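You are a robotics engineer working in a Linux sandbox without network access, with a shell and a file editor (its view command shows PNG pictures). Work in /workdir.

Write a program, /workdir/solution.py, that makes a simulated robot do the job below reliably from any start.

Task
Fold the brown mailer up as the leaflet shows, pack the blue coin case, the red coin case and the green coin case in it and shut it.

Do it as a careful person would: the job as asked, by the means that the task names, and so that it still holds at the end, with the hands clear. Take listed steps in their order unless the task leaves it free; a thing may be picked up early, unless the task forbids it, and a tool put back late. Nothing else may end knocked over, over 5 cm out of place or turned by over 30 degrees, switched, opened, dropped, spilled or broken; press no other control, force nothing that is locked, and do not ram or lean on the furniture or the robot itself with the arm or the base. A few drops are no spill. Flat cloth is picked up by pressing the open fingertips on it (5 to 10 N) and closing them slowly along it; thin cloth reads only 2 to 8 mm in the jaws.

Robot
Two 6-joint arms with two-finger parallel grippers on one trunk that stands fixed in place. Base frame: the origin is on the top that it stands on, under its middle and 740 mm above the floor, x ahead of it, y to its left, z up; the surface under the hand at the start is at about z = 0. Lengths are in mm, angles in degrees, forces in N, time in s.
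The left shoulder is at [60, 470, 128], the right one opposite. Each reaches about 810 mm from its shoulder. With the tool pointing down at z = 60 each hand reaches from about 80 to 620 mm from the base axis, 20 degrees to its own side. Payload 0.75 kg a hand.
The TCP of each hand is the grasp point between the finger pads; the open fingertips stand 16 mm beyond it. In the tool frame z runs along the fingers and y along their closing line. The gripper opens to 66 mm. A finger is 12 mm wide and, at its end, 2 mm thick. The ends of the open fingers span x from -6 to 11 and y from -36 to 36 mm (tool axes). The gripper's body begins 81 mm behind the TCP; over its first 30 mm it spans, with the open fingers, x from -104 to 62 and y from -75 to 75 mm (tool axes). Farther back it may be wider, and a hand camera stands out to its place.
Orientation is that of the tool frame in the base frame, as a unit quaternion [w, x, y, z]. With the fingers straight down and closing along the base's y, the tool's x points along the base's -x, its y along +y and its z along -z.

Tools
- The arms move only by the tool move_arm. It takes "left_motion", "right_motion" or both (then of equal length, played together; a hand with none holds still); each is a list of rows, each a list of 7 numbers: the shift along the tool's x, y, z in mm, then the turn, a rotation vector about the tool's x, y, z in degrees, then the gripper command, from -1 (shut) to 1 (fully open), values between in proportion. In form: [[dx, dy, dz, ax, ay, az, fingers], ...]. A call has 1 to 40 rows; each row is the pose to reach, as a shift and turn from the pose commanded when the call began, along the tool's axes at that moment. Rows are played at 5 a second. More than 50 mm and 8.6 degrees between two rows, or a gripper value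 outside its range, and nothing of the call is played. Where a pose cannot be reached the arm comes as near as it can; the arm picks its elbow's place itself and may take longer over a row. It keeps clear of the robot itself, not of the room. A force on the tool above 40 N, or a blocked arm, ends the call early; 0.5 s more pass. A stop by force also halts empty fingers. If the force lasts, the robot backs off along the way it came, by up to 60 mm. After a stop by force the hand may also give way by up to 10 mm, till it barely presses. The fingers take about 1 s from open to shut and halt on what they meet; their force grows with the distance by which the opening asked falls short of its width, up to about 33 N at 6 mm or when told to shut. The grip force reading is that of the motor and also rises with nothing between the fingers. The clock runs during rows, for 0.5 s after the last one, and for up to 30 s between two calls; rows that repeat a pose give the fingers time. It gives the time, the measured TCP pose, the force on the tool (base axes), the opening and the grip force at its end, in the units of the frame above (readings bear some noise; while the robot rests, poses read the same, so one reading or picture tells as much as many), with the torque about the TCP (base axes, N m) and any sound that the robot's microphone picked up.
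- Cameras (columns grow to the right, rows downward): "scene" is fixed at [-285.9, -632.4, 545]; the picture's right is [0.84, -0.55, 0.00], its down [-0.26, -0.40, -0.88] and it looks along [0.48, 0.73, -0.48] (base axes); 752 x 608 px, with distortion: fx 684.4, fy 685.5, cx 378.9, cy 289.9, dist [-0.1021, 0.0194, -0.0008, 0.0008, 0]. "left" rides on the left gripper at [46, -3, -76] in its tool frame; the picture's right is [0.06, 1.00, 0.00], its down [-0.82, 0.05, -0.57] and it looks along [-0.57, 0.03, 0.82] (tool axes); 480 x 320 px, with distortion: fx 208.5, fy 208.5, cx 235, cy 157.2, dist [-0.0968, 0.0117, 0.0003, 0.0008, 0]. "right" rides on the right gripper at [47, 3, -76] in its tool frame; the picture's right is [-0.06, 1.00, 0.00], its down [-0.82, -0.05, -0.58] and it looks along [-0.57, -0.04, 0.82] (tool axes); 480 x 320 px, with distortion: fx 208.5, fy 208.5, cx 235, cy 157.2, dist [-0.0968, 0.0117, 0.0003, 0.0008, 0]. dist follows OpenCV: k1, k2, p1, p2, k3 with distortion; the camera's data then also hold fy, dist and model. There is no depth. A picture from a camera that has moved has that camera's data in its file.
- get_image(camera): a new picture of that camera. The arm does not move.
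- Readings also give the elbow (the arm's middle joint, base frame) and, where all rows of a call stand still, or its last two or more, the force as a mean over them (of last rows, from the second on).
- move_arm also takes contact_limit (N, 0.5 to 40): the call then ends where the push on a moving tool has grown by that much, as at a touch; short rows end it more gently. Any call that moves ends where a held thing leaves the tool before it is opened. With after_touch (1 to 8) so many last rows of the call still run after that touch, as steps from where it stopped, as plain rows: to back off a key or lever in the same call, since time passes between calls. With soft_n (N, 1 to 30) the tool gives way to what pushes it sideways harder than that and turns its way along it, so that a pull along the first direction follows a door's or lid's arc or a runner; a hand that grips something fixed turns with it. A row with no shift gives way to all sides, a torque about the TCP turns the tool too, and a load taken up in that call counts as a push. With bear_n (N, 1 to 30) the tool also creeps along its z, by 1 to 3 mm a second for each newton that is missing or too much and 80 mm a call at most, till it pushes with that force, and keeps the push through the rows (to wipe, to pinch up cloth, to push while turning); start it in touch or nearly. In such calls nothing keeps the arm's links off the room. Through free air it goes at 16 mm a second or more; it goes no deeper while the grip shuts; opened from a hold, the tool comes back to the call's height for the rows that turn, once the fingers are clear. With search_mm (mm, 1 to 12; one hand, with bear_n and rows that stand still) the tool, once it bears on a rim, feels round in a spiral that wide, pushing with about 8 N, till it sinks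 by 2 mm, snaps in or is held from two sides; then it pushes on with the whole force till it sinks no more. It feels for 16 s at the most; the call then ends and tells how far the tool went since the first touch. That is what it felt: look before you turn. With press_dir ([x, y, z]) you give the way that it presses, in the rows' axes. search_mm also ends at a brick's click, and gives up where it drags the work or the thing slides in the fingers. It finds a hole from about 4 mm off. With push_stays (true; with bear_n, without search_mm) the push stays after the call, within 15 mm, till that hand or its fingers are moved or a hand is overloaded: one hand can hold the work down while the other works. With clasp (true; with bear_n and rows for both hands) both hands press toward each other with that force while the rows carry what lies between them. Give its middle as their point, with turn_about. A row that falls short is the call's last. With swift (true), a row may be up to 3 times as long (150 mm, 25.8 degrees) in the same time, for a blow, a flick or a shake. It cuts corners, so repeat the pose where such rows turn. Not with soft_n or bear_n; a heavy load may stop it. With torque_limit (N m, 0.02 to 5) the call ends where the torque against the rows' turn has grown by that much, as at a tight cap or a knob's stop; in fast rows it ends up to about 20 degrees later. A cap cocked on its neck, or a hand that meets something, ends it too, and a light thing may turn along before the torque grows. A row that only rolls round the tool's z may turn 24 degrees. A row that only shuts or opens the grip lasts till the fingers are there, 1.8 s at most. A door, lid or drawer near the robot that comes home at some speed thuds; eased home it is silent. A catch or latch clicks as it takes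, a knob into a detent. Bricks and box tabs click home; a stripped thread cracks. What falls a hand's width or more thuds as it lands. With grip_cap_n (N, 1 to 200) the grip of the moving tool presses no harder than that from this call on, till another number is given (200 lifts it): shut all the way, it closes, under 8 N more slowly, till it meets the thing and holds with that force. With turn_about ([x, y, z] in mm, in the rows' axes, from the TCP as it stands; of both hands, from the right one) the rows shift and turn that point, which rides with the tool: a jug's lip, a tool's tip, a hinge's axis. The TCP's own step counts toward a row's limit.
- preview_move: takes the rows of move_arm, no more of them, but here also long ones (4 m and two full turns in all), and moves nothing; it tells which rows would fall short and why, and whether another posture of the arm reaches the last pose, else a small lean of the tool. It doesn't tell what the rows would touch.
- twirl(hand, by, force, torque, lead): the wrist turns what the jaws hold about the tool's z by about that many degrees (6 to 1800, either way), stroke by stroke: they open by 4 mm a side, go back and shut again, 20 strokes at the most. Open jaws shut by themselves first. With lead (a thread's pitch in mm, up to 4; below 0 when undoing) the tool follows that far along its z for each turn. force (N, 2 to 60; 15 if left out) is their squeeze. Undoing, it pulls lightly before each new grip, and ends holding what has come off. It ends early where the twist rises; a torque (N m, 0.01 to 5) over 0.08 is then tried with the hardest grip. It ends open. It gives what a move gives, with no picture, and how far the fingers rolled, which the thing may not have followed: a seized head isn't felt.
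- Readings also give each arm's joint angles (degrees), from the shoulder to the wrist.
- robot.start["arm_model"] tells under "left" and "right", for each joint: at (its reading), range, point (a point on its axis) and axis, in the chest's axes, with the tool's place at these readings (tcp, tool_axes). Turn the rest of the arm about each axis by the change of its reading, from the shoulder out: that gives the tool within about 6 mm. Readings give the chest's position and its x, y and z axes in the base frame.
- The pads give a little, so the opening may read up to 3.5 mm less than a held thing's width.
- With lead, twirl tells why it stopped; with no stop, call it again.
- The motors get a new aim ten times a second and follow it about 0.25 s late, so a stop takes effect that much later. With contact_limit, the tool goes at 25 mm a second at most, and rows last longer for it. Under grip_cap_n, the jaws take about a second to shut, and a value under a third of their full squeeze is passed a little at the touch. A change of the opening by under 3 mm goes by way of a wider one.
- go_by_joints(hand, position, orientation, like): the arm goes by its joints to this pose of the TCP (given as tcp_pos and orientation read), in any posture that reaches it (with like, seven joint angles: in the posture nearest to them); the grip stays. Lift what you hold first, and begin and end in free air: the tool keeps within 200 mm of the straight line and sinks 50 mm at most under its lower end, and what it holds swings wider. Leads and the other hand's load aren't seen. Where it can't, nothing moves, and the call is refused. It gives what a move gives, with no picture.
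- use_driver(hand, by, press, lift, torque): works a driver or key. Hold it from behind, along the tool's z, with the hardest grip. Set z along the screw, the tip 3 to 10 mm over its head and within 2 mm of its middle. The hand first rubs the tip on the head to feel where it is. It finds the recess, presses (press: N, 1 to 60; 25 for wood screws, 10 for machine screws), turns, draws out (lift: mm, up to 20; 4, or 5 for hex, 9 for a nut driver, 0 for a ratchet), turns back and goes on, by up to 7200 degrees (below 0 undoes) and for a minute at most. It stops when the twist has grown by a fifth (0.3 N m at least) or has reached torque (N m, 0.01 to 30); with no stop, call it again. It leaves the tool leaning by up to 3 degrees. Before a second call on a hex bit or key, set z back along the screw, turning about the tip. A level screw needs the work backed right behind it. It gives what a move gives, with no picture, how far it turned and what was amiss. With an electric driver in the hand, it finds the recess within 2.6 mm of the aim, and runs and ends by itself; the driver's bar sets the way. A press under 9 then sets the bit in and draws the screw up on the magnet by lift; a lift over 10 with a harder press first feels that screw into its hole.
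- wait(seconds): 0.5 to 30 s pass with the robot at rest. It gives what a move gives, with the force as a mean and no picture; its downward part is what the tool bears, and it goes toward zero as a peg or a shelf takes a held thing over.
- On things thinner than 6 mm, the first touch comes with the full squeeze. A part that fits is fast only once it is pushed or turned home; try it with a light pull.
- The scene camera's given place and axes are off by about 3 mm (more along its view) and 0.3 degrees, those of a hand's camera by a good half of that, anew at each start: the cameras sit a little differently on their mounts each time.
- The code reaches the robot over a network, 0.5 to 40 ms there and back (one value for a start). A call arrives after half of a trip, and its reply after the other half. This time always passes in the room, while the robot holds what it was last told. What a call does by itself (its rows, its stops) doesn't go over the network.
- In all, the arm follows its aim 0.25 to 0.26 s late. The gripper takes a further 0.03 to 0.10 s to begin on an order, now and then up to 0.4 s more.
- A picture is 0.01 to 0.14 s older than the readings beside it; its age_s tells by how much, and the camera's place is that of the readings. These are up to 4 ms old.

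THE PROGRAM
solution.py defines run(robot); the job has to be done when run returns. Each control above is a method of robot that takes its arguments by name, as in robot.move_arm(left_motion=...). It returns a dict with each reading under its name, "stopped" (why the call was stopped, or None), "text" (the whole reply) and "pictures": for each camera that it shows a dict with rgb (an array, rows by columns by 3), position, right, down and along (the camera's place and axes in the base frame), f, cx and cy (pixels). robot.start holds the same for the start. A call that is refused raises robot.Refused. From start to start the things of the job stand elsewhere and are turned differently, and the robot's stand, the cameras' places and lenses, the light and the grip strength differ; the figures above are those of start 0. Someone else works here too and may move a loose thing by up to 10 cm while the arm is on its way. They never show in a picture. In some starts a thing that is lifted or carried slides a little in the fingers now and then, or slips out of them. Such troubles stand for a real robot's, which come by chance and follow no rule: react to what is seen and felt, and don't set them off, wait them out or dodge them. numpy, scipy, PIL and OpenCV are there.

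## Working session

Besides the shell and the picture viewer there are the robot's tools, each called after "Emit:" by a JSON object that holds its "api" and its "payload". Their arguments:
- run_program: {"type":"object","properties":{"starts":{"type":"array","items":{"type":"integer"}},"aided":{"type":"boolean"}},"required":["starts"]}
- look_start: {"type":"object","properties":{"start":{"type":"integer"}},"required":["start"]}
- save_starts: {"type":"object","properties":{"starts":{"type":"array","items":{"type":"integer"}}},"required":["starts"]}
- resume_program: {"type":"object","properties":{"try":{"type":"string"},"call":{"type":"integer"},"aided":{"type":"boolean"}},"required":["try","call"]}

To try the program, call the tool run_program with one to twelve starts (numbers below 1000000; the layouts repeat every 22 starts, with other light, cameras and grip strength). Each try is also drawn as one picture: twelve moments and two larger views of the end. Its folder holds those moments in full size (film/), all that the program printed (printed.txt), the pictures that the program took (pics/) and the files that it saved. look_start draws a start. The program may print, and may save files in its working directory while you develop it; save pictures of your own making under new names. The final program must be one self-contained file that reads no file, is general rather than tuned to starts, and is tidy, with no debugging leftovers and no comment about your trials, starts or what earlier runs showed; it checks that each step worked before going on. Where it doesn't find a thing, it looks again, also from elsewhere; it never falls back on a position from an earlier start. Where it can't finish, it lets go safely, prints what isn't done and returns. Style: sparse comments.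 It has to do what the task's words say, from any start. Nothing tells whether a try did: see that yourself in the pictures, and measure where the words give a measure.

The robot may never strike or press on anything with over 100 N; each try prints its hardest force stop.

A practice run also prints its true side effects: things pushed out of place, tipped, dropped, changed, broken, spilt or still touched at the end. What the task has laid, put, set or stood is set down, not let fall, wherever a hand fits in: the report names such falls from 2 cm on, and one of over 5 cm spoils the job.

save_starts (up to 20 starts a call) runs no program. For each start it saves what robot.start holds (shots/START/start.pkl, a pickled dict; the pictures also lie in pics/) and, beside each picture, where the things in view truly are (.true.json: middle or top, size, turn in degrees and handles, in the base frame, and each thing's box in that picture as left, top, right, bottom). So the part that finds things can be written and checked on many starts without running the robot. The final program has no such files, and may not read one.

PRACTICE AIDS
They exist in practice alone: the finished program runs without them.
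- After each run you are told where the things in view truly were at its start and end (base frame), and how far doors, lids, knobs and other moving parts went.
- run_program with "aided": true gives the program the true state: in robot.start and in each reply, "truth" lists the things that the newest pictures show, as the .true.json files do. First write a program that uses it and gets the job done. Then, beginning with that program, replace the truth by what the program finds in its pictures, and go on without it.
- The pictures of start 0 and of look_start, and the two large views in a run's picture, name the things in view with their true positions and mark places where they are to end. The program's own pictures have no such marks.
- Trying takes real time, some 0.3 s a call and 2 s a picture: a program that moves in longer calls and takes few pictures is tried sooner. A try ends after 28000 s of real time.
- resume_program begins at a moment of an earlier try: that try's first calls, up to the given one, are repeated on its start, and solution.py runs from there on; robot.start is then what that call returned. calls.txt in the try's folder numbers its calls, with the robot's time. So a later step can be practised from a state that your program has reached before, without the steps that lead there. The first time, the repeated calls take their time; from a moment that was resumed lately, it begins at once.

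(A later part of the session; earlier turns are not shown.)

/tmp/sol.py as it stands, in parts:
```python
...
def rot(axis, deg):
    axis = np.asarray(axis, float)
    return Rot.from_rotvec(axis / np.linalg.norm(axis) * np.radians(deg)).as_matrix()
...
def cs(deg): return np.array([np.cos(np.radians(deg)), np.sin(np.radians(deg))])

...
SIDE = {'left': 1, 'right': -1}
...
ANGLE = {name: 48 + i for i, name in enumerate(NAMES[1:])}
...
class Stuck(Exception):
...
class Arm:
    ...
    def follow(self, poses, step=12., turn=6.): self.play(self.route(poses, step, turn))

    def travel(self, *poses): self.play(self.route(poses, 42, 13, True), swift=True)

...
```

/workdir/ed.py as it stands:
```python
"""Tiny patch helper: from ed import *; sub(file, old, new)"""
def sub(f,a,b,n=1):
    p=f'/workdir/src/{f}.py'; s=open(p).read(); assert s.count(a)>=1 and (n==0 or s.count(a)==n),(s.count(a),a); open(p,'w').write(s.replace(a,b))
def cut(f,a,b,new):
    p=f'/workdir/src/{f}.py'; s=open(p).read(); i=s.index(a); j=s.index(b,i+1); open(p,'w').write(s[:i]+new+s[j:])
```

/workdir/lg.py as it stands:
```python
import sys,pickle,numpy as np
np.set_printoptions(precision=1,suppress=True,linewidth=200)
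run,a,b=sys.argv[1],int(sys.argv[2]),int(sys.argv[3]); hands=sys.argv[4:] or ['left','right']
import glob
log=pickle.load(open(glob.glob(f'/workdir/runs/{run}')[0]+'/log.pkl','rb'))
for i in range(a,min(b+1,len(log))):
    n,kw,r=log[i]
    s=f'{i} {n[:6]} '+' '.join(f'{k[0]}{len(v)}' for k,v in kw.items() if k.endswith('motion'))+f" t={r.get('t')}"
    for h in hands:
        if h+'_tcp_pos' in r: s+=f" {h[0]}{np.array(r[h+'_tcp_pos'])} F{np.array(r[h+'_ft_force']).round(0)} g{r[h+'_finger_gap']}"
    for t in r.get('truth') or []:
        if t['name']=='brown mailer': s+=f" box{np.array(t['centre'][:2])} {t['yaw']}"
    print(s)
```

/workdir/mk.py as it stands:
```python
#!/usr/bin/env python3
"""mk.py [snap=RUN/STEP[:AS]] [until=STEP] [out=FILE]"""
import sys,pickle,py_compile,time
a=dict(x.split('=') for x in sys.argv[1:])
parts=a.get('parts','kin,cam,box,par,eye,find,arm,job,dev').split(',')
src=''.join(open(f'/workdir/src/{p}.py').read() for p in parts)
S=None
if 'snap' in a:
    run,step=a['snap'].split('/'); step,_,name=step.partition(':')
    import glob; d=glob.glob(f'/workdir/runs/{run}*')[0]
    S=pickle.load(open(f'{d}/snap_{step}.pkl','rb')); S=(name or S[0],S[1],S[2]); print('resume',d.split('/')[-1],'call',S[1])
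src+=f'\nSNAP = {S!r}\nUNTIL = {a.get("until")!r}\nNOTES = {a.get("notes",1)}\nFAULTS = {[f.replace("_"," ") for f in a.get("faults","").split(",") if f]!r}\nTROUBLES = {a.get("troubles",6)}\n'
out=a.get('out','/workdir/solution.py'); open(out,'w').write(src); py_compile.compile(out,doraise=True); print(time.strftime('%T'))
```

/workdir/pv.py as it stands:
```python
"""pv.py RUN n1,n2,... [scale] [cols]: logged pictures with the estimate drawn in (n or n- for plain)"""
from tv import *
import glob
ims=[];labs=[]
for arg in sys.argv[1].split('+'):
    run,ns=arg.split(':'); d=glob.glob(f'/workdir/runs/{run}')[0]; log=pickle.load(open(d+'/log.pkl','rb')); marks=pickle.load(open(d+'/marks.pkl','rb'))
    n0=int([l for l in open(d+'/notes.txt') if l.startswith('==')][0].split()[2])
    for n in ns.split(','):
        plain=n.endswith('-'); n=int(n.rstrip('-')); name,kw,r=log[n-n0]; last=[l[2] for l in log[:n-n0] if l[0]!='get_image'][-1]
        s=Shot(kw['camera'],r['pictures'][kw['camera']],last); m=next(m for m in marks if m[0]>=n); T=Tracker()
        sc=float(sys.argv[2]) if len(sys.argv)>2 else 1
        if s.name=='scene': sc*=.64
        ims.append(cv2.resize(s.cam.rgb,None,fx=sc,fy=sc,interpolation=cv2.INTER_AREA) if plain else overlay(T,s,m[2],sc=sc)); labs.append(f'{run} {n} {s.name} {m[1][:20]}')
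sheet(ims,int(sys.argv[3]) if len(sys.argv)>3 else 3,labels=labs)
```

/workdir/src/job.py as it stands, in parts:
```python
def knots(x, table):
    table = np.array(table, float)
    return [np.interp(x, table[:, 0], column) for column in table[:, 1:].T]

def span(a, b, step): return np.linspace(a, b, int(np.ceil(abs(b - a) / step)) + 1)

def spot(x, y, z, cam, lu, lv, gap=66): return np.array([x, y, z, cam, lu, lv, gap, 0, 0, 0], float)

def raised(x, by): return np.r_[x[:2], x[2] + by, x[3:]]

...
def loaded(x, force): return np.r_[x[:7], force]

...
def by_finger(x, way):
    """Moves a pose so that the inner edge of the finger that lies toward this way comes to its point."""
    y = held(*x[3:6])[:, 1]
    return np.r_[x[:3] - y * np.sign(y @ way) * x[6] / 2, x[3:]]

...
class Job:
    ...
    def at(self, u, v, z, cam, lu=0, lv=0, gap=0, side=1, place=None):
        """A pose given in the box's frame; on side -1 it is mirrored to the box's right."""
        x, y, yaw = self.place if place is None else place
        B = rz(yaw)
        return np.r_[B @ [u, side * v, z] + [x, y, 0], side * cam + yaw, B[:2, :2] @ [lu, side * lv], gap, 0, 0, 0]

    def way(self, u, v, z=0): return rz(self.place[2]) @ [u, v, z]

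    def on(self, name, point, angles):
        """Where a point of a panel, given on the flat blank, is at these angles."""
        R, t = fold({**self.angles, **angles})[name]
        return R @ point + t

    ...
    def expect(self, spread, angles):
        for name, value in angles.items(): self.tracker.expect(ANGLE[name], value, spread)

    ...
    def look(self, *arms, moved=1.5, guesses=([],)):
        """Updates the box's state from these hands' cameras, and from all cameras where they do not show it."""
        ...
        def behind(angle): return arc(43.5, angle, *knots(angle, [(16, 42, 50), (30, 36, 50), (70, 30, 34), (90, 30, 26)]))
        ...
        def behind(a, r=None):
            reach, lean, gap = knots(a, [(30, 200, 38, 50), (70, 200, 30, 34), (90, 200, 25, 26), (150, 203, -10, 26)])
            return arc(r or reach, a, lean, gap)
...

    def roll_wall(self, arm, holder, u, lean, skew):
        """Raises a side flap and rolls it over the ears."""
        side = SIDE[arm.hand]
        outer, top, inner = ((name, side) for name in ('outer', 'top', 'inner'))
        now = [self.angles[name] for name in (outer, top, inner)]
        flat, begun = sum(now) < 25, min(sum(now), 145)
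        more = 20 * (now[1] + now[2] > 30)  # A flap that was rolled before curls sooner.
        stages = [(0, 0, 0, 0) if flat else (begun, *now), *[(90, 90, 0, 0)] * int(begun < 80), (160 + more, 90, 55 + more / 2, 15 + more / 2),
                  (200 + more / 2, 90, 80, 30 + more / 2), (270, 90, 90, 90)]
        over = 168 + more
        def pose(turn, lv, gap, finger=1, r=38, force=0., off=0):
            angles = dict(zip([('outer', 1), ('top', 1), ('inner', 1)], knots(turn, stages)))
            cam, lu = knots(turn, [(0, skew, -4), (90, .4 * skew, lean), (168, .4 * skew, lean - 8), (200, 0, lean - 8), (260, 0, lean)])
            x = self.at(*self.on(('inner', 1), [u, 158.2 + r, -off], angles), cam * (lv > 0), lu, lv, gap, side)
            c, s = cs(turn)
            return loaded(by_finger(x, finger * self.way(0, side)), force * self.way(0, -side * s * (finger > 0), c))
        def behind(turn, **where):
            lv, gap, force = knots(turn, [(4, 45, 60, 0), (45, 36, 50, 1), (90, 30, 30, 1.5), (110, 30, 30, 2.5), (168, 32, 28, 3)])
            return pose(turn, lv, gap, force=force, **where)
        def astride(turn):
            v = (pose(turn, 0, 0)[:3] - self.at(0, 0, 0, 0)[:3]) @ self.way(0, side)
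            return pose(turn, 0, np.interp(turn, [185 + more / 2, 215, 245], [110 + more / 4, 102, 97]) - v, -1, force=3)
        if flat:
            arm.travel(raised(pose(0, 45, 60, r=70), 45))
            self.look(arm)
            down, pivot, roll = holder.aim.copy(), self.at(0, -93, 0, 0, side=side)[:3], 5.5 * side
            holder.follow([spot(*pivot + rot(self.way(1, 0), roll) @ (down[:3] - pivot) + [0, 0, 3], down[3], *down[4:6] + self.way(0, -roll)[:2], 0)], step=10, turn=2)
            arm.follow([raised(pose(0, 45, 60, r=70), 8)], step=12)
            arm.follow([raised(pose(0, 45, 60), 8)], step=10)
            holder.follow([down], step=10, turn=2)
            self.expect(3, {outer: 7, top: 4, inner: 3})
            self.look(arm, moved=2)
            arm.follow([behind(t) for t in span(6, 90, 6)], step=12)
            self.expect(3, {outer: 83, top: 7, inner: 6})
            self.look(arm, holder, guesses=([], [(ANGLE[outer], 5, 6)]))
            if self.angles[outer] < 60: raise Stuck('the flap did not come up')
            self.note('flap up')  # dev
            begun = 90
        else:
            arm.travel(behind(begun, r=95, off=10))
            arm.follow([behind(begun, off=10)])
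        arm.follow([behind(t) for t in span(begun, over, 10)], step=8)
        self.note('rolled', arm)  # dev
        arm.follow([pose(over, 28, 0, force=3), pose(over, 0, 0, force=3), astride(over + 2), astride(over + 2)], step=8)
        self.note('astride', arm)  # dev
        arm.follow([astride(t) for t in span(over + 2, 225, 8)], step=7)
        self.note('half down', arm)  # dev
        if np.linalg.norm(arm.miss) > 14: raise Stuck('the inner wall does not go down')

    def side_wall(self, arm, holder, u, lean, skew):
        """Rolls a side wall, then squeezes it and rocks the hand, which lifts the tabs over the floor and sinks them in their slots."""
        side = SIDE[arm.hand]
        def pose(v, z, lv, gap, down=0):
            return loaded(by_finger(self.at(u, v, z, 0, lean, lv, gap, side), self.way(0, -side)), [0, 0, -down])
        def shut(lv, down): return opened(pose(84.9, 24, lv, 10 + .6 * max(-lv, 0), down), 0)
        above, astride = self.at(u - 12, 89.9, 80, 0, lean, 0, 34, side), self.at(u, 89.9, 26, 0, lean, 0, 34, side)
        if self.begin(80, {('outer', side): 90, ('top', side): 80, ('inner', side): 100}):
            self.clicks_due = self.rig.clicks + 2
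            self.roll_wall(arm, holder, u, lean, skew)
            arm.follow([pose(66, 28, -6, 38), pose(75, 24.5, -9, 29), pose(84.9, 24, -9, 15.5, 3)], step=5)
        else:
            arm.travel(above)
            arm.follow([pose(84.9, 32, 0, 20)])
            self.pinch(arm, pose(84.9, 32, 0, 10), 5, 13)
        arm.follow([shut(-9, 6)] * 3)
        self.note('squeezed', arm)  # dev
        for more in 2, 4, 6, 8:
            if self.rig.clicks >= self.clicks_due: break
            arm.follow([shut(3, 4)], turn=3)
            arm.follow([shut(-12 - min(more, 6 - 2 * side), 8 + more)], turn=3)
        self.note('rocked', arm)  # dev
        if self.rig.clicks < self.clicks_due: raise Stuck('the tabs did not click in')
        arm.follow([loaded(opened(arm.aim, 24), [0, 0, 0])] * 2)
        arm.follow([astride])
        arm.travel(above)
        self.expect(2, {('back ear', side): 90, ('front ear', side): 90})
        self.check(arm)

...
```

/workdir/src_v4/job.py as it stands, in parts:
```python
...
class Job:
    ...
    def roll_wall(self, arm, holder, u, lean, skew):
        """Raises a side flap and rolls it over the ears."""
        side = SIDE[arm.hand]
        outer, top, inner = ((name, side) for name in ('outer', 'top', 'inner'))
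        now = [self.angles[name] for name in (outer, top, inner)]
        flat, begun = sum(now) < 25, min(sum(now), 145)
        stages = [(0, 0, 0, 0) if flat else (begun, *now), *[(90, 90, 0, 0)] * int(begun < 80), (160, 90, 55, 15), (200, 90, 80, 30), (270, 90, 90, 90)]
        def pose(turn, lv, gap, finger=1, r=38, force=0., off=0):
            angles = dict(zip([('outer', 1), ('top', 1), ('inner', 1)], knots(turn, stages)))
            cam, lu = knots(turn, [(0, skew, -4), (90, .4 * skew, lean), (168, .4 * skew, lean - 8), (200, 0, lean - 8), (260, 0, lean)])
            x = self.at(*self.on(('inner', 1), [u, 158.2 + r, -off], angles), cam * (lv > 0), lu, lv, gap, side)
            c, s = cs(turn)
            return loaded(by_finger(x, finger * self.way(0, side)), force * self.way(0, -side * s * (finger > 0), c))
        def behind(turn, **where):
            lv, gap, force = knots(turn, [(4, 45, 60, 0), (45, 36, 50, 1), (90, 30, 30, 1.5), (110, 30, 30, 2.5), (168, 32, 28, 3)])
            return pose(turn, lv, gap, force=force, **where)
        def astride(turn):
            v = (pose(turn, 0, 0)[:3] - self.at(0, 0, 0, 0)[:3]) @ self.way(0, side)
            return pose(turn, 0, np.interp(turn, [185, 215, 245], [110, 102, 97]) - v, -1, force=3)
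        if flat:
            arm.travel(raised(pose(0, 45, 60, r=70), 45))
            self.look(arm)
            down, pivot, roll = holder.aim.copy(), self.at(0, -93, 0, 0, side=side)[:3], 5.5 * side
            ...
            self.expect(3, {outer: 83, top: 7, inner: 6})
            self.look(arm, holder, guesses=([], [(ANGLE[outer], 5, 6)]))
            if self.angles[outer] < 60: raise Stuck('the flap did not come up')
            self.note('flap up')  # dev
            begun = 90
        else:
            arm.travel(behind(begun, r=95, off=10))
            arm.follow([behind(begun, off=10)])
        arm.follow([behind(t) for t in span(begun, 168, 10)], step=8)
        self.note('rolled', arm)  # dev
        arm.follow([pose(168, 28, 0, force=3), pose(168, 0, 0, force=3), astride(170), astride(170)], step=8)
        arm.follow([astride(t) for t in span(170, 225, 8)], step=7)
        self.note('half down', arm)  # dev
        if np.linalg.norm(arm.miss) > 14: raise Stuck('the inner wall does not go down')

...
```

```bash
cd /workdir && cut -c1-250 runs/056_start24/notes.txt | grep -v "trouble \|find_box\|hold_front" | head -24; python3 pv.py 056_start24:151-,153-,183-,185-,187-,189- 1 3
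```

```text
== right_wall 139 199.1 0
[141] roll_wall<side_wall<right_wall [145 169 48] d[-3.1 -5.1 0.3] back=84 front=88 Lbe=-12 Rbe=85 q=133/0.59 
[146] roll_wall<side_wall<right_wall [145 172 50] d[-4.1 -6.1 1.7] Rfe=95!88 Rinner=6 Router=11 Rtop=6 q=139/0.54 
[149] roll_wall<side_wall<right_wall [145 173 49] d[-4.8 -4 0.3] lid=9 Rbe=89!86 Rfe=95!88 Router=86 q=192/0.67  36 18
[149] flap up [145 173 49] | l miss[1.1 0 0.8] F[6 6 9] g2.0 | r miss[-1.3 0.3 3 ] F[-10 -5 -1] g30.3
[151] rolled [145 173 49] d[-4.8 -4 0.3] Rbe=91 Rinner=12 Router=91 Rtop=62 | l miss[0.9 -0.3 0.8] F[5 6 8] g2.0 | r miss[-0.2 -0.7 3.2] F[6 1 0] g27.9
[153] astride [145 173 49] d[-4.8 -4 0.3] Rbe=88 Rinner=10 Router=82 Rtop=79 | l miss[0.9 -0.5 0.7] F[3 4 7] g2.0 | r miss[-0.6 -1.6 -0.2] F[12 8 3] g59.9
[155] half down [145 173 49] d[-4.8 -4 0.3] Rfe=94 Rinner=39 Router=89 Rtop=92 | l miss[0.8 -0.5 0.7] F[4 4 8] g2.0 | r miss[-0.2 -0.3 1.7] F[-10 -6 1] g41.7
TROUBLE Stuck('injected at half down') right_wall:1268 side_wall:1246 roll_wall:1234 dev_note:1603
[179] hold_for_right_side<right_wall [146 173 50] d[-3.8 -4.6 0.7] front=88 Rfe=92!89 Rinner=18!38 Rtop=47!30 q=82/0.63 
[183] rolled [146 173 50] d[-3.8 -5.6 0.7] Rbe=88 Rinner=28 Router=82 Rtop=81 | l miss[2 0.5 0.5] F[-5 -4 2] g1.7 | r miss[-0.7 -1.3 -2.8] F[2 -0 3] g27.9
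[185] astride [146 173 50] d[-3.8 -5.6 0.7] Rbe=82 Rinner=31 Router=32 Rtop=83 | l miss[2.2 0.5 0.5] F[-5 -3 2] g1.7 | r miss[-0.3 -0.4 0.7] F[12 8 1] g65.6
[187] half down [146 173 50] d[-3.8 -8.6 -1.3] Rbe=94 Rinner=26 Router=40 Rtop=94 | l miss[2.4 0.8 0.3] F[-3 -0 5] g1.8 | r miss[5.1 -3.1 19.8] F[-17 -9 14] g42.5
TROUBLE Stuck('the inner wall does not go down') right_wall:1268 side_wall:1246 roll_wall:1235
[211] hold_for_right_side<right_wall [147 178 51] d[-4.3 -4.7 1.3] front=88 lid=8!11 Rinner=18!30 Rtop=50!39 q=85/0.63 
[215] rolled [147 178 51] d[-4.3 -5.7 1.3] Rbe=88 Rinner=28 Router=82 Rtop=82 | l miss[2 0.2 0.8] F[-5 -1 3] g2.0 | r miss[-1.2 -0.8 -3.1] F[2 0 4] g28.5
[217] astride [147 178 51] d[-4.3 -5.7 1.3] Rbe=82 Rinner=30 Router=31 Rtop=85 | l miss[2.2 0.1 0.8] F[-3 0 2] g2.0 | r miss[-1 -1.9 -0.4] F[12 7 2] g65.7
[219] half down [147 178 51] d[-4.3 -7.7 -0.7] Rbe=94 Rinner=26 Router=38 Rtop=95 | l miss[2.3 0.4 0.8] F[-2 -0 5] g2.1 | r miss[4 -5.3 19.4] F[-16 -8 13] g42.8
TROUBLE Stuck('the inner wall does not go down') right_wall:1268 side_wall:1246 roll_wall:1235
[244] hold_for_right_side<right_wall [148 172 49] d[-3.2 -5 1.1] front=88 Rinner=18!32 Rtop=52!41 q=74/0.66 
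[248] rolled [148 172 49] d[-3.2 -4 1.1] back=84 Rbe=88 Rinner=27 Router=81 Rtop=82 | l miss[0.5 -0.5 1.9] F[-1 3 20] g2.0 | r miss[-1.3 -1.3 -2.6] F[2 1 5] g28.0
[250] astride [148 172 49] d[-3.2 -4 1.1] Rbe=82 Router=33 Rtop=84 | l miss[0.6 -0.7 2 ] F[-1 4 18] g2.0 | r miss[-0.1 -2.5 0.1] F[12 7 1] g65.8
[252] half down [148 172 49] d[-4.2 -5 0.1] Rbe=97 Rinner=23 Router=39 Rtop=97 | l miss[0.8 -0.7 2 ] F[1 4 22] g2.0 | r miss[4.1 -6.6 18.9] F[-17 -10 14] g42.9
TROUBLE Stuck('the inner wall does not go down') right_wall:1268 side_wall:1246 roll_wall:1235
```

View /workdir/v/a.png

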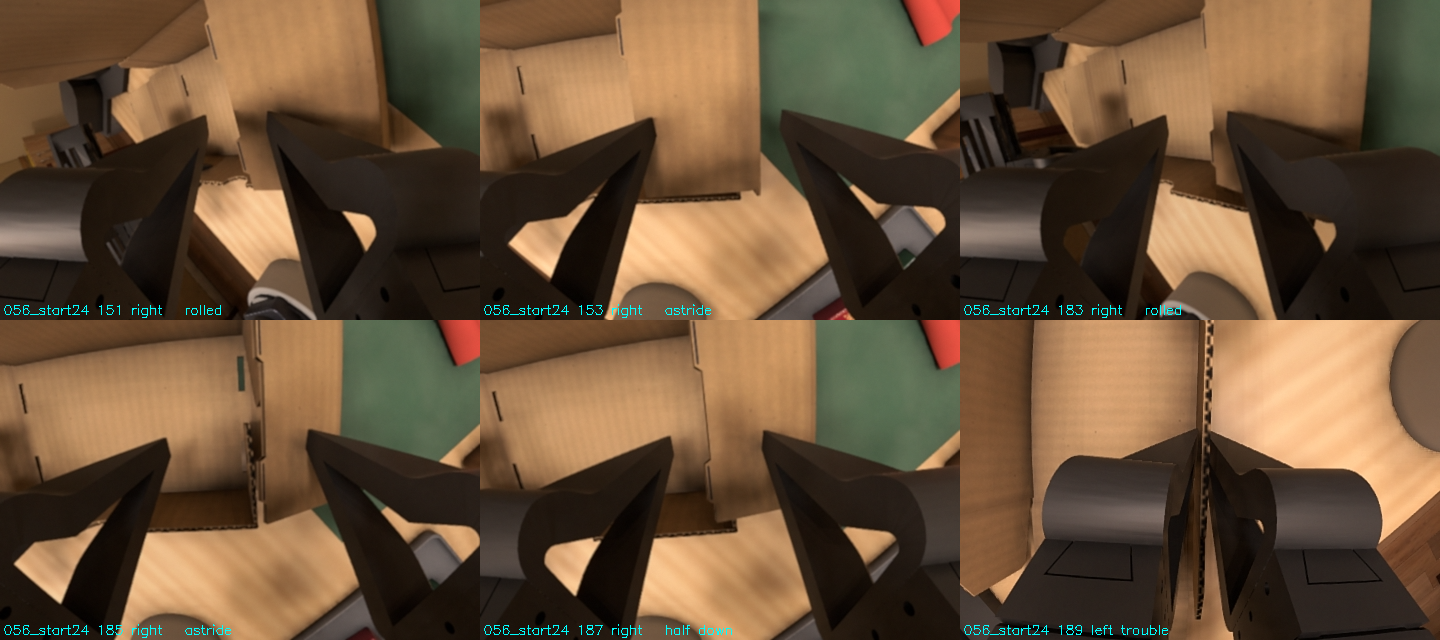

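```bash
cd /workdir && python3 - <<'EOF'
from ed import *
J='job'
cut(J,"        more = 20 * (now[1]","        def behind(turn, **where)","""        stages = [(0, 0, 0, 0) if flat else (begun, *now), *[(90, 90, 0, 0)] * int(begun < 80), (160, 90, 55, 15), (200, 90, 80, 30), (270, 90, 90, 90)]
        def pose(turn, lv, gap, finger=1, r=38, force=0., off=0):
            if now[1] + now[2] > 30: r -= np.interp(turn, [begun, 168], [18, 6])  # A flap that was rolled before is pushed nearer its crease.
            angles = dict(zip([('outer', 1), ('top', 1), ('inner', 1)], knots(turn, stages)))
            cam, lu = knots(turn, [(0, skew, -4), (90, .4 * skew, lean), (168, .4 * skew, lean - 8), (200, 0, lean - 8), (260, 0, lean)])
            x = self.at(*self.on(('inner', 1), [u, 158.2 + r, -off], angles), cam * (lv > 0), lu, lv, gap, side)
            c, s = cs(turn)
            return loaded(by_finger(x, finger * self.way(0, side)), force * self.way(0, -side * s * (finger > 0), c))
""")
sub(J,"span(begun, over, 10)","span(begun, 168, 10)")
sub(J,"[pose(over, 28, 0, force=3), pose(over, 0, 0, force=3), astride(over + 2), astride(over + 2)]","[pose(168, 28, 0, force=3), pose(168, 0, 0, force=3), astride(170), astride(170)]")
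sub(J,"span(over + 2, 225, 8)","span(170, 225, 8)")
sub(J,"np.interp(turn, [185 + more / 2, 215, 245], [110 + more / 4, 102, 97])","np.interp(turn, [185, 215, 245], [110, 102, 97])")
sub(J,"""        self.note('half down', arm)  # dev
        if np.linalg.norm(arm.miss) > 14: raise Stuck('the inner wall does not go down')
""","""        self.note('half down', arm)  # dev
        if np.linalg.norm(arm.miss) > 14: raise Stuck('the inner wall does not go down')
""")
EOF
./mk.py snap=053_start24/right_wall until=blue_coin_case faults=squeezed,half_down,back_ear_held,front_ear_held troubles=12
```

```text
resume 053_start24 call 139
05:19:17
```

Emit:
{"api": "resume_program", "payload": {"try": "053_start24", "call": 139, "aided": true}}

```text
start 24: the program ran to its end; ended at 379 s after 139 calls; force stops 0; side effects: none; picture: runs/057_start24/film.png
truly, at the start (base frame, mm): brown mailer middle [107.0, 254.0, 2.0], turned -64.0 degrees; blue coin case middle [60.0, -152.0, 12.0], turned -82.0 degrees; brown mailer inside top [111.0, 256.0, 3.0], turned -64.0 degrees; red coin case middle [145.0, -145.0, 12.0], turned -90.0 degrees; green coin case middle [230.0, -137.0, 12.0], turned -79.0 degrees; brown mailer right inner wall middle [188.0, 86.0, 2.0], turned to 0.0 degrees (shut 90.0, open 0.0); brown mailer right wall top middle [175.0, 115.0, 2.0], turned to 0.0 degrees (shut 90.0, open 0.0); brown mailer right outer wall middle [160.0, 144.0, 2.0], turned to -0.0 degrees (shut 90.0, open 0.0); brown mailer right back ear middle [232.0, 187.0, 2.0], turned to 0.0 degrees (shut 90.0, open 0.0); grey goods tray middle [145.0, -145.0, 6.0], turned -85.0 degrees; brown tray middle [460.0, -130.0, 15.0], turned -90.0 degrees;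 brown mailer right lid wing middle [303.0, 234.0, 2.0], turned to 0.0 degrees (shut 90.0, open 0.0); brown mailer lid middle [258.0, 327.0, 2.0], turned to -0.0 degrees (shut 90.0, open 0.0); brown mailer tuck flap middle [329.0, 362.0, 2.0], turned to -0.0 degrees (shut 90.0, open 0.0); red cloth middle [432.0, 230.0, 10.0], its own corners [[387.0, 423.0, 1.0], [374.0, 38.0, 1.0], [503.0, 37.0, 1.0], [478.0, 425.0, 2.0]], 41% lying open; brown mailer back wall middle [183.0, 291.0, 2.0], turned to -0.0 degrees (shut 90.0, open 0.0)
truly, at the end (base frame, mm): brown mailer middle [152.0, 183.0, 2.0], turned -41.0 degrees; blue coin case middle [60.0, -152.0, 12.0], turned -82.0 degrees; brown mailer inside top [155.0, 186.0, 3.0], turned -41.0 degrees; red coin case middle [145.0, -145.0, 12.0], turned -90.0 degrees; green coin case middle [230.0, -137.0, 12.0], turned -79.0 degrees; brown mailer tuck flap middle [193.0, 231.0, 192.0], turned to 1.1 degrees (shut 90.0, open 0.0); brown mailer left lid wing middle [115.0, 299.0, 114.0], turned to -0.0 degrees (shut 90.0, open 0.0); grey goods tray middle [145.0, -145.0, 6.0], turned -85.0 degrees; brown mailer lid middle [194.0, 232.0, 113.0], turned to 8.4 degrees (shut 90.0, open 0.0); brown mailer right inner wall middle [258.0, 92.0, 75.0], turned to 0.2 degrees (shut 90.0, open 0.0); brown mailer right wall top middle [256.0, 94.0, 44.0], turned to 42.6 degrees (shut 90.0, open 0.0); brown mailer left front ear middle [26.0, 212.0, 29.0], turned to -0.6 degrees (shut 90.0, open 0.0); brown mailer left back ear middle [108.0, 306.0, 28.0], turned to -11.6 degrees (shut 90.0, open 0.0); brown mailer right front ear middle [197.0, 97.0, 33.0], turned to 88.6 degrees (shut 90.0, open 0.0); brown mailer right outer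 wall middle [240.0, 108.0, 21.0], turned to 41.6 degrees (shut 90.0, open 0.0); brown mailer left wall top middle [35.0, 284.0, 2.0], turned to 1.2 degrees (shut 90.0, open 0.0)
truly, parts that move: brown mailer right inner wall turns from 90 (shut) to 0 (open) degrees: 0 at the start, -44.1 to 39.9 on the way, 0.2 at the end; brown mailer right wall top turns from 90 (shut) to 0 (open) degrees: 0 at the start, 0 to 89.7 on the way, 42.6 at the end; brown mailer right outer wall turns from 90 (shut) to 0 (open) degrees: -0 at the start, -0 to 91.7 on the way, 41.6 at the end; brown mailer right back ear turns from 90 (shut) to 0 (open) degrees: 0 at the start, 0 to 102.4 on the way, 84.8 at the end; brown mailer right lid wing turns from 90 (shut) to 0 (open) degrees: 0 at the start, 0 to 0 on the way, -0 at the end; brown mailer lid turns from 90 (shut) to 0 (open) degrees: -0 at the start, -0 to 8.6 on the way, 8.4 at the end; brown mailer tuck flap turns from 90 (shut) to 0 (open) degrees: -0 at the start, -0 to 1.2 on the way, 1.1 at the end; brown mailer back wall turns from 90 (shut) to 0 (open) degrees: -0 at the start, -0 to 83.9 on the way, 81.6 at the end
Letting go: injected at half down.
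Letting go: stopped in row 5 (right hand): the held thing left the tool; the commanded pose is now the measured one.
Letting go: the inner wall does not go down.
Letting go: injected at squeezed.
GAVE UP right_wall
```

```bash
cd /workdir && cut -c1-250 runs/057_start24/notes.txt | grep -v "trouble \|find_box\|hold_front" | tail -22; python3 lg.py 057_start24 44 48 right;  python3 pv.py 057_start24:183-,185-,216-,218-,220- 1 3
```

```text
[185] astride [145 174 50] d[-3.7 -7 0.6] Rbe=85 Rfe=95 Rinner=-11 Router=64 Rtop=60 | l miss[2.5 1.6 0.8] F[-3 0 4] g1.7 | r miss[-0.1 -2.1 -0.2] F[12 7 2] g53.6
   # 186 stopped in row 5 (right hand): the held thing left the tool; the commanded pose is now the measured one
TROUBLE Stuck('stopped in row 5 (right hand): the held thing left the tool; the commanded pose is now the measured one') right_wall:1266 side_wall:1244 roll_wall:1231 follow:658 play:656
[210] hold_for_right_side<right_wall [147 179 50] d[-4.5 -5.1 0.3] back=82 front=88 Rfe=95!91 Rinner=-16!51 Router=51!59 Rtop=48!45 q=100/0.50 
[214] rolled [147 179 50] d[-4.5 -5.1 0.3] Rbe=94 Rinner=4 Router=91 Rtop=77 | l miss[1.8 0.3 0.7] F[-6 -3 4] g2.1 | r miss[-1 -0.7 -3.3] F[3 -0 5] g28.2
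[216] astride [147 179 50] d[-4.5 -5.1 0.3] Rbe=87 Rinner=14 Router=77 Rtop=82 | l miss[2 0.4 0.7] F[-6 -0 3] g2.1 | r miss[-1.2 -1 -1.3] F[12 7 1] g53.3
[218] half down [147 179 50] d[-4.5 -6.1 0.3] Rbe=89 Rinner=19 Router=86 | l miss[2.3 0.3 0.5] F[-5 -0 3] g2.1 | r miss[1.1 3.3 20.4] F[-15 -6 13] g37.6
TROUBLE Stuck('the inner wall does not go down') right_wall:1266 side_wall:1244 roll_wall:1233
      weak (147, np.float64(0.3281870543919366))
[244] hold_for_right_side<right_wall [147 182 51] d[-3.9 -4.3 0.8] front=89 lid=8!11 Rfe=95!92 Rinner=4!-1 Router=51!3 Rtop=49!-1 q=45/0.73 
      weak (108, np.float64(0.16836363962896506))
[248] roll_wall<side_wall<right_wall [147 182 51] d[-4 -4.4 0.9] Rinner=4!-1 Router=51!3 Rtop=49!-1 q=45/0.73 
      weak (94, np.float64(0.26952167058020104))
[255] roll_wall<side_wall<right_wall [148 182 51] d[-4.4 -4.7 0.8] Rfe=95!92 Router=51!7 Rtop=49!4 q=45/0.75 
[258] roll_wall<side_wall<right_wall [149 181 51] d[-2.9 -5.3 0.8] Rfe=95!92 Router=54!79 Rtop=50!4 | r miss[-2 2.8 7.6] F[-9 -4 -0] g30.7 q=198/0.58  23 17
[258] flap up [149 181 51] | l miss[-0 -0.6 1.3] F[6 6 11] g1.7 | r miss[-2 2.8 7.6] F[-9 -4 -0] g30.7
[260] rolled [149 181 51] d[-2.9 -5.3 0.8] Router=50 | l miss[-0.2 -0.8 1.3] F[5 4 10] g1.8 | r miss[-2.7 0.4 -4.4] F[12 3 -0] g28.4
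[262] astride [149 181 51] d[-2.9 -5.3 0.8] Rinner=2 Router=45 Rtop=45 | l miss[-0.5 -0.9 1.1] F[4 5 11] g1.8 | r miss[-0.6 -0.6 -4.4] F[13 8 0] g60.4
[264] half down [149 181 51] d[-2.9 -5.3 0.8] Router=42 | l miss[-0.6 -1 1.1] F[5 4 11] g1.8 | r miss[-0.2 -1 -1.6] F[-12 -6 -0] g41.9
[267] squeezed [149 181 51] d[-2.9 -4.3 0.8] Rfe=88 | l miss[-0.8 -1.7 1.4] F[4 4 10] g1.7 | r miss[-2.8 0.4 -2.9] F[4 4 1] g3.9
TROUBLE Stuck('injected at squeezed') right_wall:1266 side_wall:1251 dev_note:1601
GAVE UP right_wall
44 get_im  t=None box[149. 186.] -38.0
45 move_a r12 t=261.3 r[198.9 103.5  90.9] F[ 3. 14.  2.] g53.6 box[149. 181.] -41.0
46 get_im  t=None box[149. 181.] -41.0
47 move_a r5 t=263.2 r[203.7 108.7  82.2] F[1. 1. 4.] g40.9 box[149. 182.] -40.0
48 get_im  t=None box[149. 182.] -40.0
```

View /workdir/v/a.png

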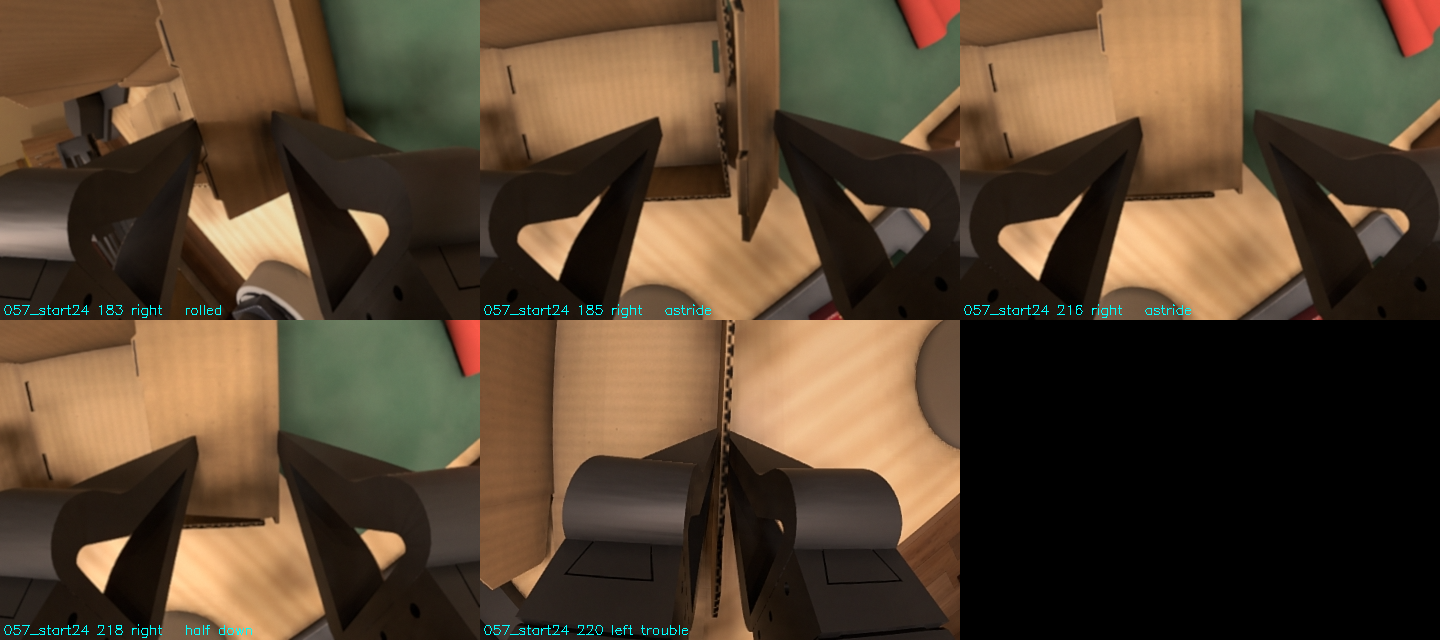

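```bash
cd /workdir && python3 - <<'EOF'
from ed import *
J='job'
sub(J,"r -= np.interp(turn, [begun, 168], [18, 6])","r -= np.interp(turn, [begun, 168], [10, 2])")
sub(J,"np.interp(turn, [185, 215, 245], [110, 102, 97])","np.interp(turn, [187, 215, 245], [115, 102, 97])")
sub(J,"""            arm.travel(behind(begun, r=95, off=10))
""","""            arm.travel(behind(begun, r=95, off=10))
""")
EOF
./mk.py snap=053_start24/right_wall until=blue_coin_case faults=squeezed,half_down,back_ear_held,front_ear_held troubles=12
```

```text
resume 053_start24 call 139
05:25:13
```

Emit:
{"api": "resume_program", "payload": {"try": "053_start24", "call": 139, "aided": true}}

```text
start 24: the program ran to its end; ended at 375 s after 127 calls; force stops 0; side effects: none; picture: runs/058_start24/film.png
truly, at the start (base frame, mm): brown mailer middle [107.0, 254.0, 2.0], turned -64.0 degrees; blue coin case middle [60.0, -152.0, 12.0], turned -82.0 degrees; brown mailer inside top [111.0, 256.0, 3.0], turned -64.0 degrees; red coin case middle [145.0, -145.0, 12.0], turned -90.0 degrees; green coin case middle [230.0, -137.0, 12.0], turned -79.0 degrees; brown mailer right inner wall middle [188.0, 86.0, 2.0], turned to 0.0 degrees (shut 90.0, open 0.0); brown mailer right wall top middle [175.0, 115.0, 2.0], turned to 0.0 degrees (shut 90.0, open 0.0); brown mailer right outer wall middle [160.0, 144.0, 2.0], turned to -0.0 degrees (shut 90.0, open 0.0); brown mailer right back ear middle [232.0, 187.0, 2.0], turned to 0.0 degrees (shut 90.0, open 0.0); grey goods tray middle [145.0, -145.0, 6.0], turned -85.0 degrees; brown tray middle [460.0, -130.0, 15.0], turned -90.0 degrees; brown mailer right lid wing middle [303.0, 234.0, 2.0], turned to 0.0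 degrees (shut 90.0, open 0.0); brown mailer lid middle [258.0, 327.0, 2.0], turned to -0.0 degrees (shut 90.0, open 0.0); brown mailer tuck flap middle [329.0, 362.0, 2.0], turned to -0.0 degrees (shut 90.0, open 0.0); red cloth middle [432.0, 230.0, 10.0], its own corners [[387.0, 423.0, 1.0], [374.0, 38.0, 1.0], [503.0, 37.0, 1.0], [478.0, 425.0, 2.0]], 41% lying open; brown mailer back wall middle [183.0, 291.0, 2.0], turned to -0.0 degrees (shut 90.0, open 0.0)
truly, at the end (base frame, mm): brown mailer middle [151.0, 177.0, 2.0], turned -42.0 degrees; blue coin case middle [60.0, -152.0, 12.0], turned -82.0 degrees; brown mailer inside top [154.0, 180.0, 3.0], turned -42.0 degrees; red coin case middle [145.0, -145.0, 12.0], turned -90.0 degrees; green coin case middle [230.0, -137.0, 12.0], turned -79.0 degrees; brown mailer left lid wing middle [116.0, 293.0, 114.0], turned to -0.0 degrees (shut 90.0, open 0.0); brown mailer tuck flap middle [193.0, 224.0, 192.0], turned to 1.1 degrees (shut 90.0, open 0.0); grey goods tray middle [145.0, -145.0, 6.0], turned -85.0 degrees; brown mailer right inner wall middle [253.0, 86.0, 72.0], turned to 13.9 degrees (shut 90.0, open 0.0); brown mailer lid middle [194.0, 224.0, 113.0], turned to 8.4 degrees (shut 90.0, open 0.0); brown mailer right wall top middle [255.0, 84.0, 41.0], turned to 44.7 degrees (shut 90.0, open 0.0); brown mailer left front ear middle [26.0, 208.0, 29.0], turned to -0.6 degrees (shut 90.0, open 0.0); brown mailer right front ear middle [195.0, 90.0, 33.0], turned to 89.0 degrees (shut 90.0, open 0.0); brown mailer left back ear middle [109.0, 301.0, 28.0], turned to -11.6 degrees (shut 90.0, open 0.0); brown mailer right outer wall middle [238.0, 99.0, 19.0], turned to 37.8 degrees (shut 90.0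, open 0.0); brown mailer left wall top middle [35.0, 280.0, 2.0], turned to 1.1 degrees (shut 90.0, open 0.0)
truly, parts that move: brown mailer right inner wall turns from 90 (shut) to 0 (open) degrees: 0 at the start, 0 to 39.8 on the way, 13.9 at the end; brown mailer right wall top turns from 90 (shut) to 0 (open) degrees: 0 at the start, 0 to 97.8 on the way, 44.7 at the end; brown mailer right outer wall turns from 90 (shut) to 0 (open) degrees: -0 at the start, -0 to 90.6 on the way, 37.8 at the end; brown mailer right back ear turns from 90 (shut) to 0 (open) degrees: 0 at the start, 0 to 91.4 on the way, 84.9 at the end; brown mailer right lid wing turns from 90 (shut) to 0 (open) degrees: 0 at the start, 0 to 0 on the way, -0 at the end; brown mailer lid turns from 90 (shut) to 0 (open) degrees: -0 at the start, -0 to 8.6 on the way, 8.4 at the end; brown mailer tuck flap turns from 90 (shut) to 0 (open) degrees: -0 at the start, -0 to 1.2 on the way, 1.1 at the end; brown mailer back wall turns from 90 (shut) to 0 (open) degrees: -0 at the start, -0 to 84 on the way, 81.7 at the end
Letting go: injected at half down.
Letting go: the inner wall does not go down.
Letting go: the inner wall does not go down.
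Letting go: injected at squeezed.
GAVE UP right_wall
```

```bash
cd /workdir && cut -c1-220 runs/058_start24/notes.txt | grep -v "trouble \|find_box\|hold_front" | tail -22;  python3 pv.py 058_start24:183-,185-,187-,151-,153-,155- 1 3
```

```text
[149] flap up [145 173 49] | l miss[1.7 0.6 0.7] F[6 4 6] g2.0 | r miss[-0.7 0.4 0.8] F[-10 -5 -1] g30.1
[151] rolled [145 173 49] d[-4.9 -3.8 0.2] Rbe=91 Rinner=12 Router=91 Rtop=65 | l miss[1.3 0.5 0.7] F[4 4 7] g2.0 | r miss[-0.7 -1.6 0.2] F[5 2 -0] g27.9
[153] astride [145 173 49] d[-3.9 -3.8 0.2] Rbe=88 Rinner=10 Router=84 Rtop=77 | l miss[1 0.3 0.9] F[3 3 6] g2.0 | r miss[-0.8 -0.8 0.2] F[12 8 2] g64.8
[155] half down [145 173 49] d[-4.9 -3.8 0.2] Rfe=93 Rinner=40 Router=88 Rtop=91 | l miss[0.9 0.3 0.9] F[4 4 7] g2.0 | r miss[-0.5 -0.2 2.3] F[-11 -6 2] g41.8
TROUBLE Stuck('injected at half down') right_wall:1266 side_wall:1244 roll_wall:1232 dev_note:1601
[179] hold_for_right_side<right_wall [145 173 49] d[-3.7 -3.6 0.4] front=88 Rfe=92!90 Rinner=16!45 Router=49!43 Rtop=47!30 q=65/0.63 
[183] rolled [145 173 49] d[-4.7 -4.6 0.4] Rbe=88 Rinner=22 Router=83 Rtop=70 | l miss[0.6 -0.4 1.4] F[-4 -1 3] g2.0 | r miss[-1.2 -0.5 -3.2] F[1 1 3] g28.1
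[185] astride [145 173 49] d[-4.7 -4.6 0.4] Rbe=85 Rinner=20 Router=53 Rtop=60 | l miss[0.8 -0.4 1.4] F[-3 -1 3] g2.0 | r miss[-0.1 -1.3 -1.5] F[4 2 -1] g62.9
[187] half down [145 173 49] d[-4.7 -6.6 -0.6] Rinner=12 Router=56 Rtop=97 | l miss[1.6 -0.1 1.5] F[-3 1 4] g2.1 | r miss[5 -4.8 21.4] F[-15 -9 15] g42.4
TROUBLE Stuck('the inner wall does not go down') right_wall:1266 side_wall:1244 roll_wall:1233
[211] hold_for_right_side<right_wall [147 178 51] d[-4.1 -5.5 0.9] front=88 lid=8!11 Rbe=82!86 Rinner=17!36 Rtop=51!34 q=89/0.63 
[215] rolled [147 178 51] d[-4.1 -5.5 0.9] Rbe=87 Rinner=22 Router=80 Rtop=75 | l miss[2.6 0.6 1.1] F[-6 -3 3] g2.1 | r miss[-2.2 -1 -4.8] F[3 1 4] g27.8
[217] astride [147 178 51] d[-4.1 -5.5 0.9] Rbe=85 Rinner=20 Router=50 Rtop=62 | l miss[3 0.8 1.1] F[-5 -2 3] g2.1 | r miss[-2 -2.3 -1.8] F[13 7 0] g63.4
[219] half down [147 178 51] d[-5.1 -8.5 -0.1] Rbe=87 Rinner=11 Router=55 Rtop=98 | l miss[3.6 1 0.9] F[-4 0 4] g2.2 | r miss[4.6 -5.1 20.8] F[-16 -10 14] g42.9
TROUBLE Stuck('the inner wall does not go down') right_wall:1266 side_wall:1244 roll_wall:1233
[244] hold_for_right_side<right_wall [148 172 49] d[-3.4 -4.7 1 ] front=88 Rbe=81!85 Rinner=17!31 Rtop=53!40 q=75/0.67 
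[248] rolled [148 172 49] d[-3.4 -4.7 1 ] back=82 Rbe=87 Rinner=21 Router=78 Rtop=75 | l miss[0.4 0.2 0.9] F[0 0 11] g1.5 | r miss[-1.6 0.6 -2.7] F[2 1 4] g28.3
[250] astride [148 172 49] d[-3.4 -4.7 1 ] Rbe=85 Rinner=14 Router=38 Rtop=45 | l miss[0.4 0.2 0.9] F[-1 2 11] g1.5 | r miss[-1.6 -0.2 -4 ] F[13 7 0] g63.3
[252] half down [148 172 49] d[-3.4 -4.7 1 ] | l miss[0.4 0.2 0.9] F[-1 1 12] g1.5 | r miss[-0.5 -0.6 -2.5] F[-10 -6 -1] g40.7
[255] squeezed [148 172 49] d[-3.4 -4.7 1 ] Rfe=89 | l miss[0.7 0.1 0.9] F[0 1 13] g1.5 | r miss[1.3 0.4 6.5] F[4 3 0] g3.0
TROUBLE Stuck('injected at squeezed') right_wall:1266 side_wall:1251 dev_note:1601
GAVE UP right_wall
```

View /workdir/v/a.png

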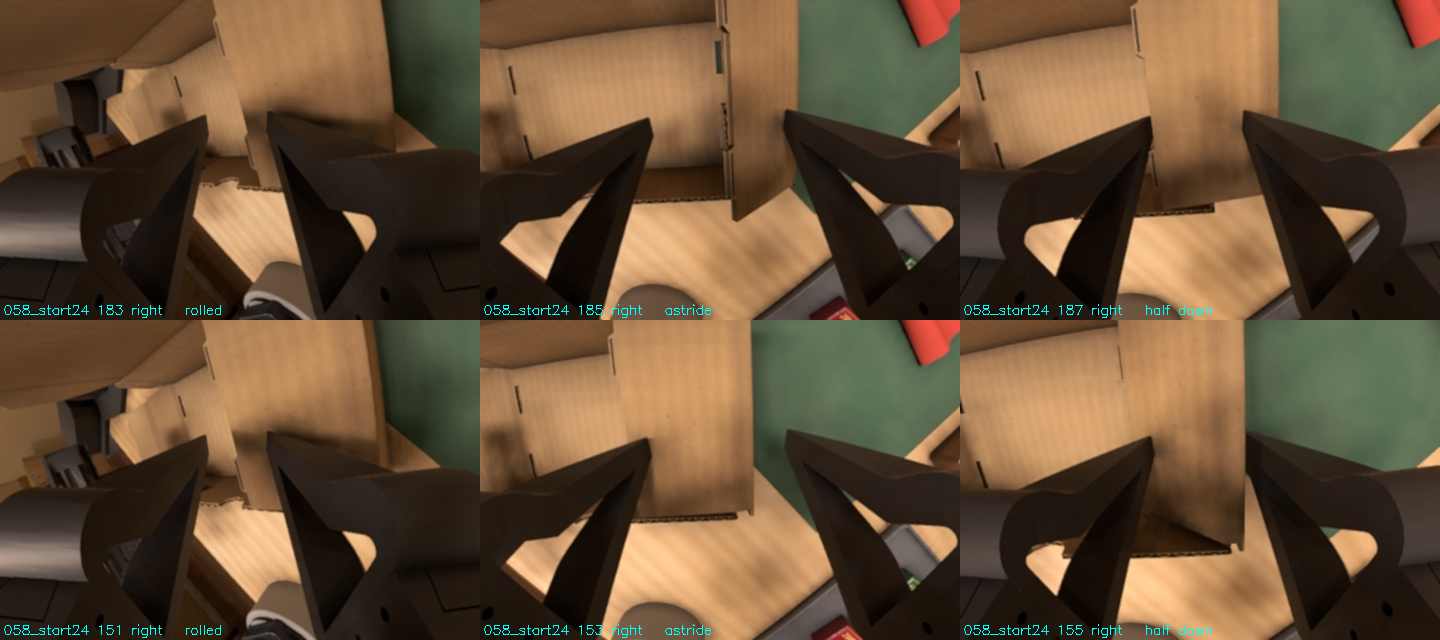

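```bash
cd /workdir && python3 - <<'EOF'
from ed import *
J='job'
cut(J,"    def roll_wall(self","    def side_wall(self",'''    def roll_wall(self, arm, holder, u, lean, skew):
        """Raises a side flap and rolls it over the ears."""
        side = SIDE[arm.hand]
        outer, top, inner = ((name, side) for name in ('outer', 'top', 'inner'))
        now = [self.angles[name] for name in (outer, top, inner)]
        flat, begun = sum(now) < 25, min(sum(now), 145)
        stages = [(0, 0, 0, 0) if flat else (begun, *now), *[(90, 90, 0, 0)] * int(begun < 80), (160, 90, 55, 15), (200, 90, 80, 30), (270, 90, 90, 90)]
        def pose(turn, lv, gap, finger=1, r=38, force=0., off=0):
            angles = dict(zip([('outer', 1), ('top', 1), ('inner', 1)], knots(turn, stages)))
            cam, lu = knots(turn, [(0, skew, -4), (90, .4 * skew, lean), (168, .4 * skew, lean - 8), (200, 0, lean - 8), (260, 0, lean)])
            x = self.at(*self.on(('inner', 1), [u, 158.2 + r, -off], angles), cam * (lv > 0), lu, lv, gap, side)
            c, s = cs(turn)
            return loaded(by_finger(x, finger * self.way(0, side)), force * self.way(0, -side * s * (finger > 0), c))
        def behind(turn, **where):
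            lv, gap, force = knots(turn, [(4, 45, 60, 0), (45, 36, 50, 1), (90, 30, 30, 1.5), (110, 30, 30, 2.5), (168, 32, 28, 3)])
            return pose(turn, lv, gap, force=force, **where)
        def astride(turn):
            v = (pose(turn, 0, 0)[:3] - self.at(0, 0, 0, 0)[:3]) @ self.way(0, side)
            return pose(turn, 0, np.interp(turn, [187, 215, 245], [114, 102, 97]) - v, -1, force=3)
        def raise_flap():
            arm.travel(raised(pose(0, 45, 60, r=70), 45))
            self.look(arm)
            down, pivot, roll = holder.aim.copy(), self.at(0, -93, 0, 0, side=side)[:3], 5.5 * side
            holder.follow([spot(*pivot + rot(self.way(1, 0), roll) @ (down[:3] - pivot) + [0, 0, 3], down[3], *down[4:6] + self.way(0, -roll)[:2], 0)], step=10, turn=2)
            arm.follow([raised(pose(0, 45, 60, r=70), 8)], step=12)
            arm.follow([raised(pose(0, 45, 60), 8)], step=10)
            holder.follow([down], step=10, turn=2)
            self.expect(3, {outer: 7, top: 4, inner: 3})
            self.look(arm, moved=2)
            arm.follow([behind(t) for t in span(6, 90, 6)], step=12)
            self.expect(3, {outer: 83, top: 7, inner: 6})
            self.look(arm, holder, guesses=([], [(ANGLE[outer], 5, 6)]))
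            if self.angles[outer] < 60: raise Stuck('the flap did not come up')
            self.note('flap up')  # dev
        if now[1] + now[2] > 30:
            # A flap that has sprung back half rolled is pushed by the inner finger, while the outer one backs the wall.
            arm.travel(raised(pose(begun, 30, 52, -1, off=25), 50))
            arm.follow([pose(begun, 30, 52, -1, off=25)] + [pose(t, 30, 52, -1, 34, 2) for t in span(begun, 195, 10)], step=8)
            self.note('rolled', arm)  # dev
            arm.follow([astride(215), astride(225)], step=7, turn=4)
        else:
            if flat:
                raise_flap()
            else:
                arm.travel(behind(begun, r=95, off=10))
                arm.follow([behind(begun, off=10)])
            arm.follow([behind(t) for t in span(90 if flat else begun, 168, 10)], step=8)
            self.note('rolled', arm)  # dev
            arm.follow([pose(168, 28, 0, force=3), pose(168, 0, 0, force=3), astride(170), astride(170)], step=8)
            self.note('astride', arm)  # dev
            arm.follow([astride(t) for t in span(170, 225, 8)], step=7)
        self.note('half down', arm)  # dev
        if np.linalg.norm(arm.miss) > 14: raise Stuck('the inner wall does not go down')

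''')
EOF
./mk.py snap=053_start24/right_wall until=blue_coin_case faults=squeezed,half_down,back_ear_held,front_ear_held troubles=12
```

```text
resume 053_start24 call 139
05:33:31
```

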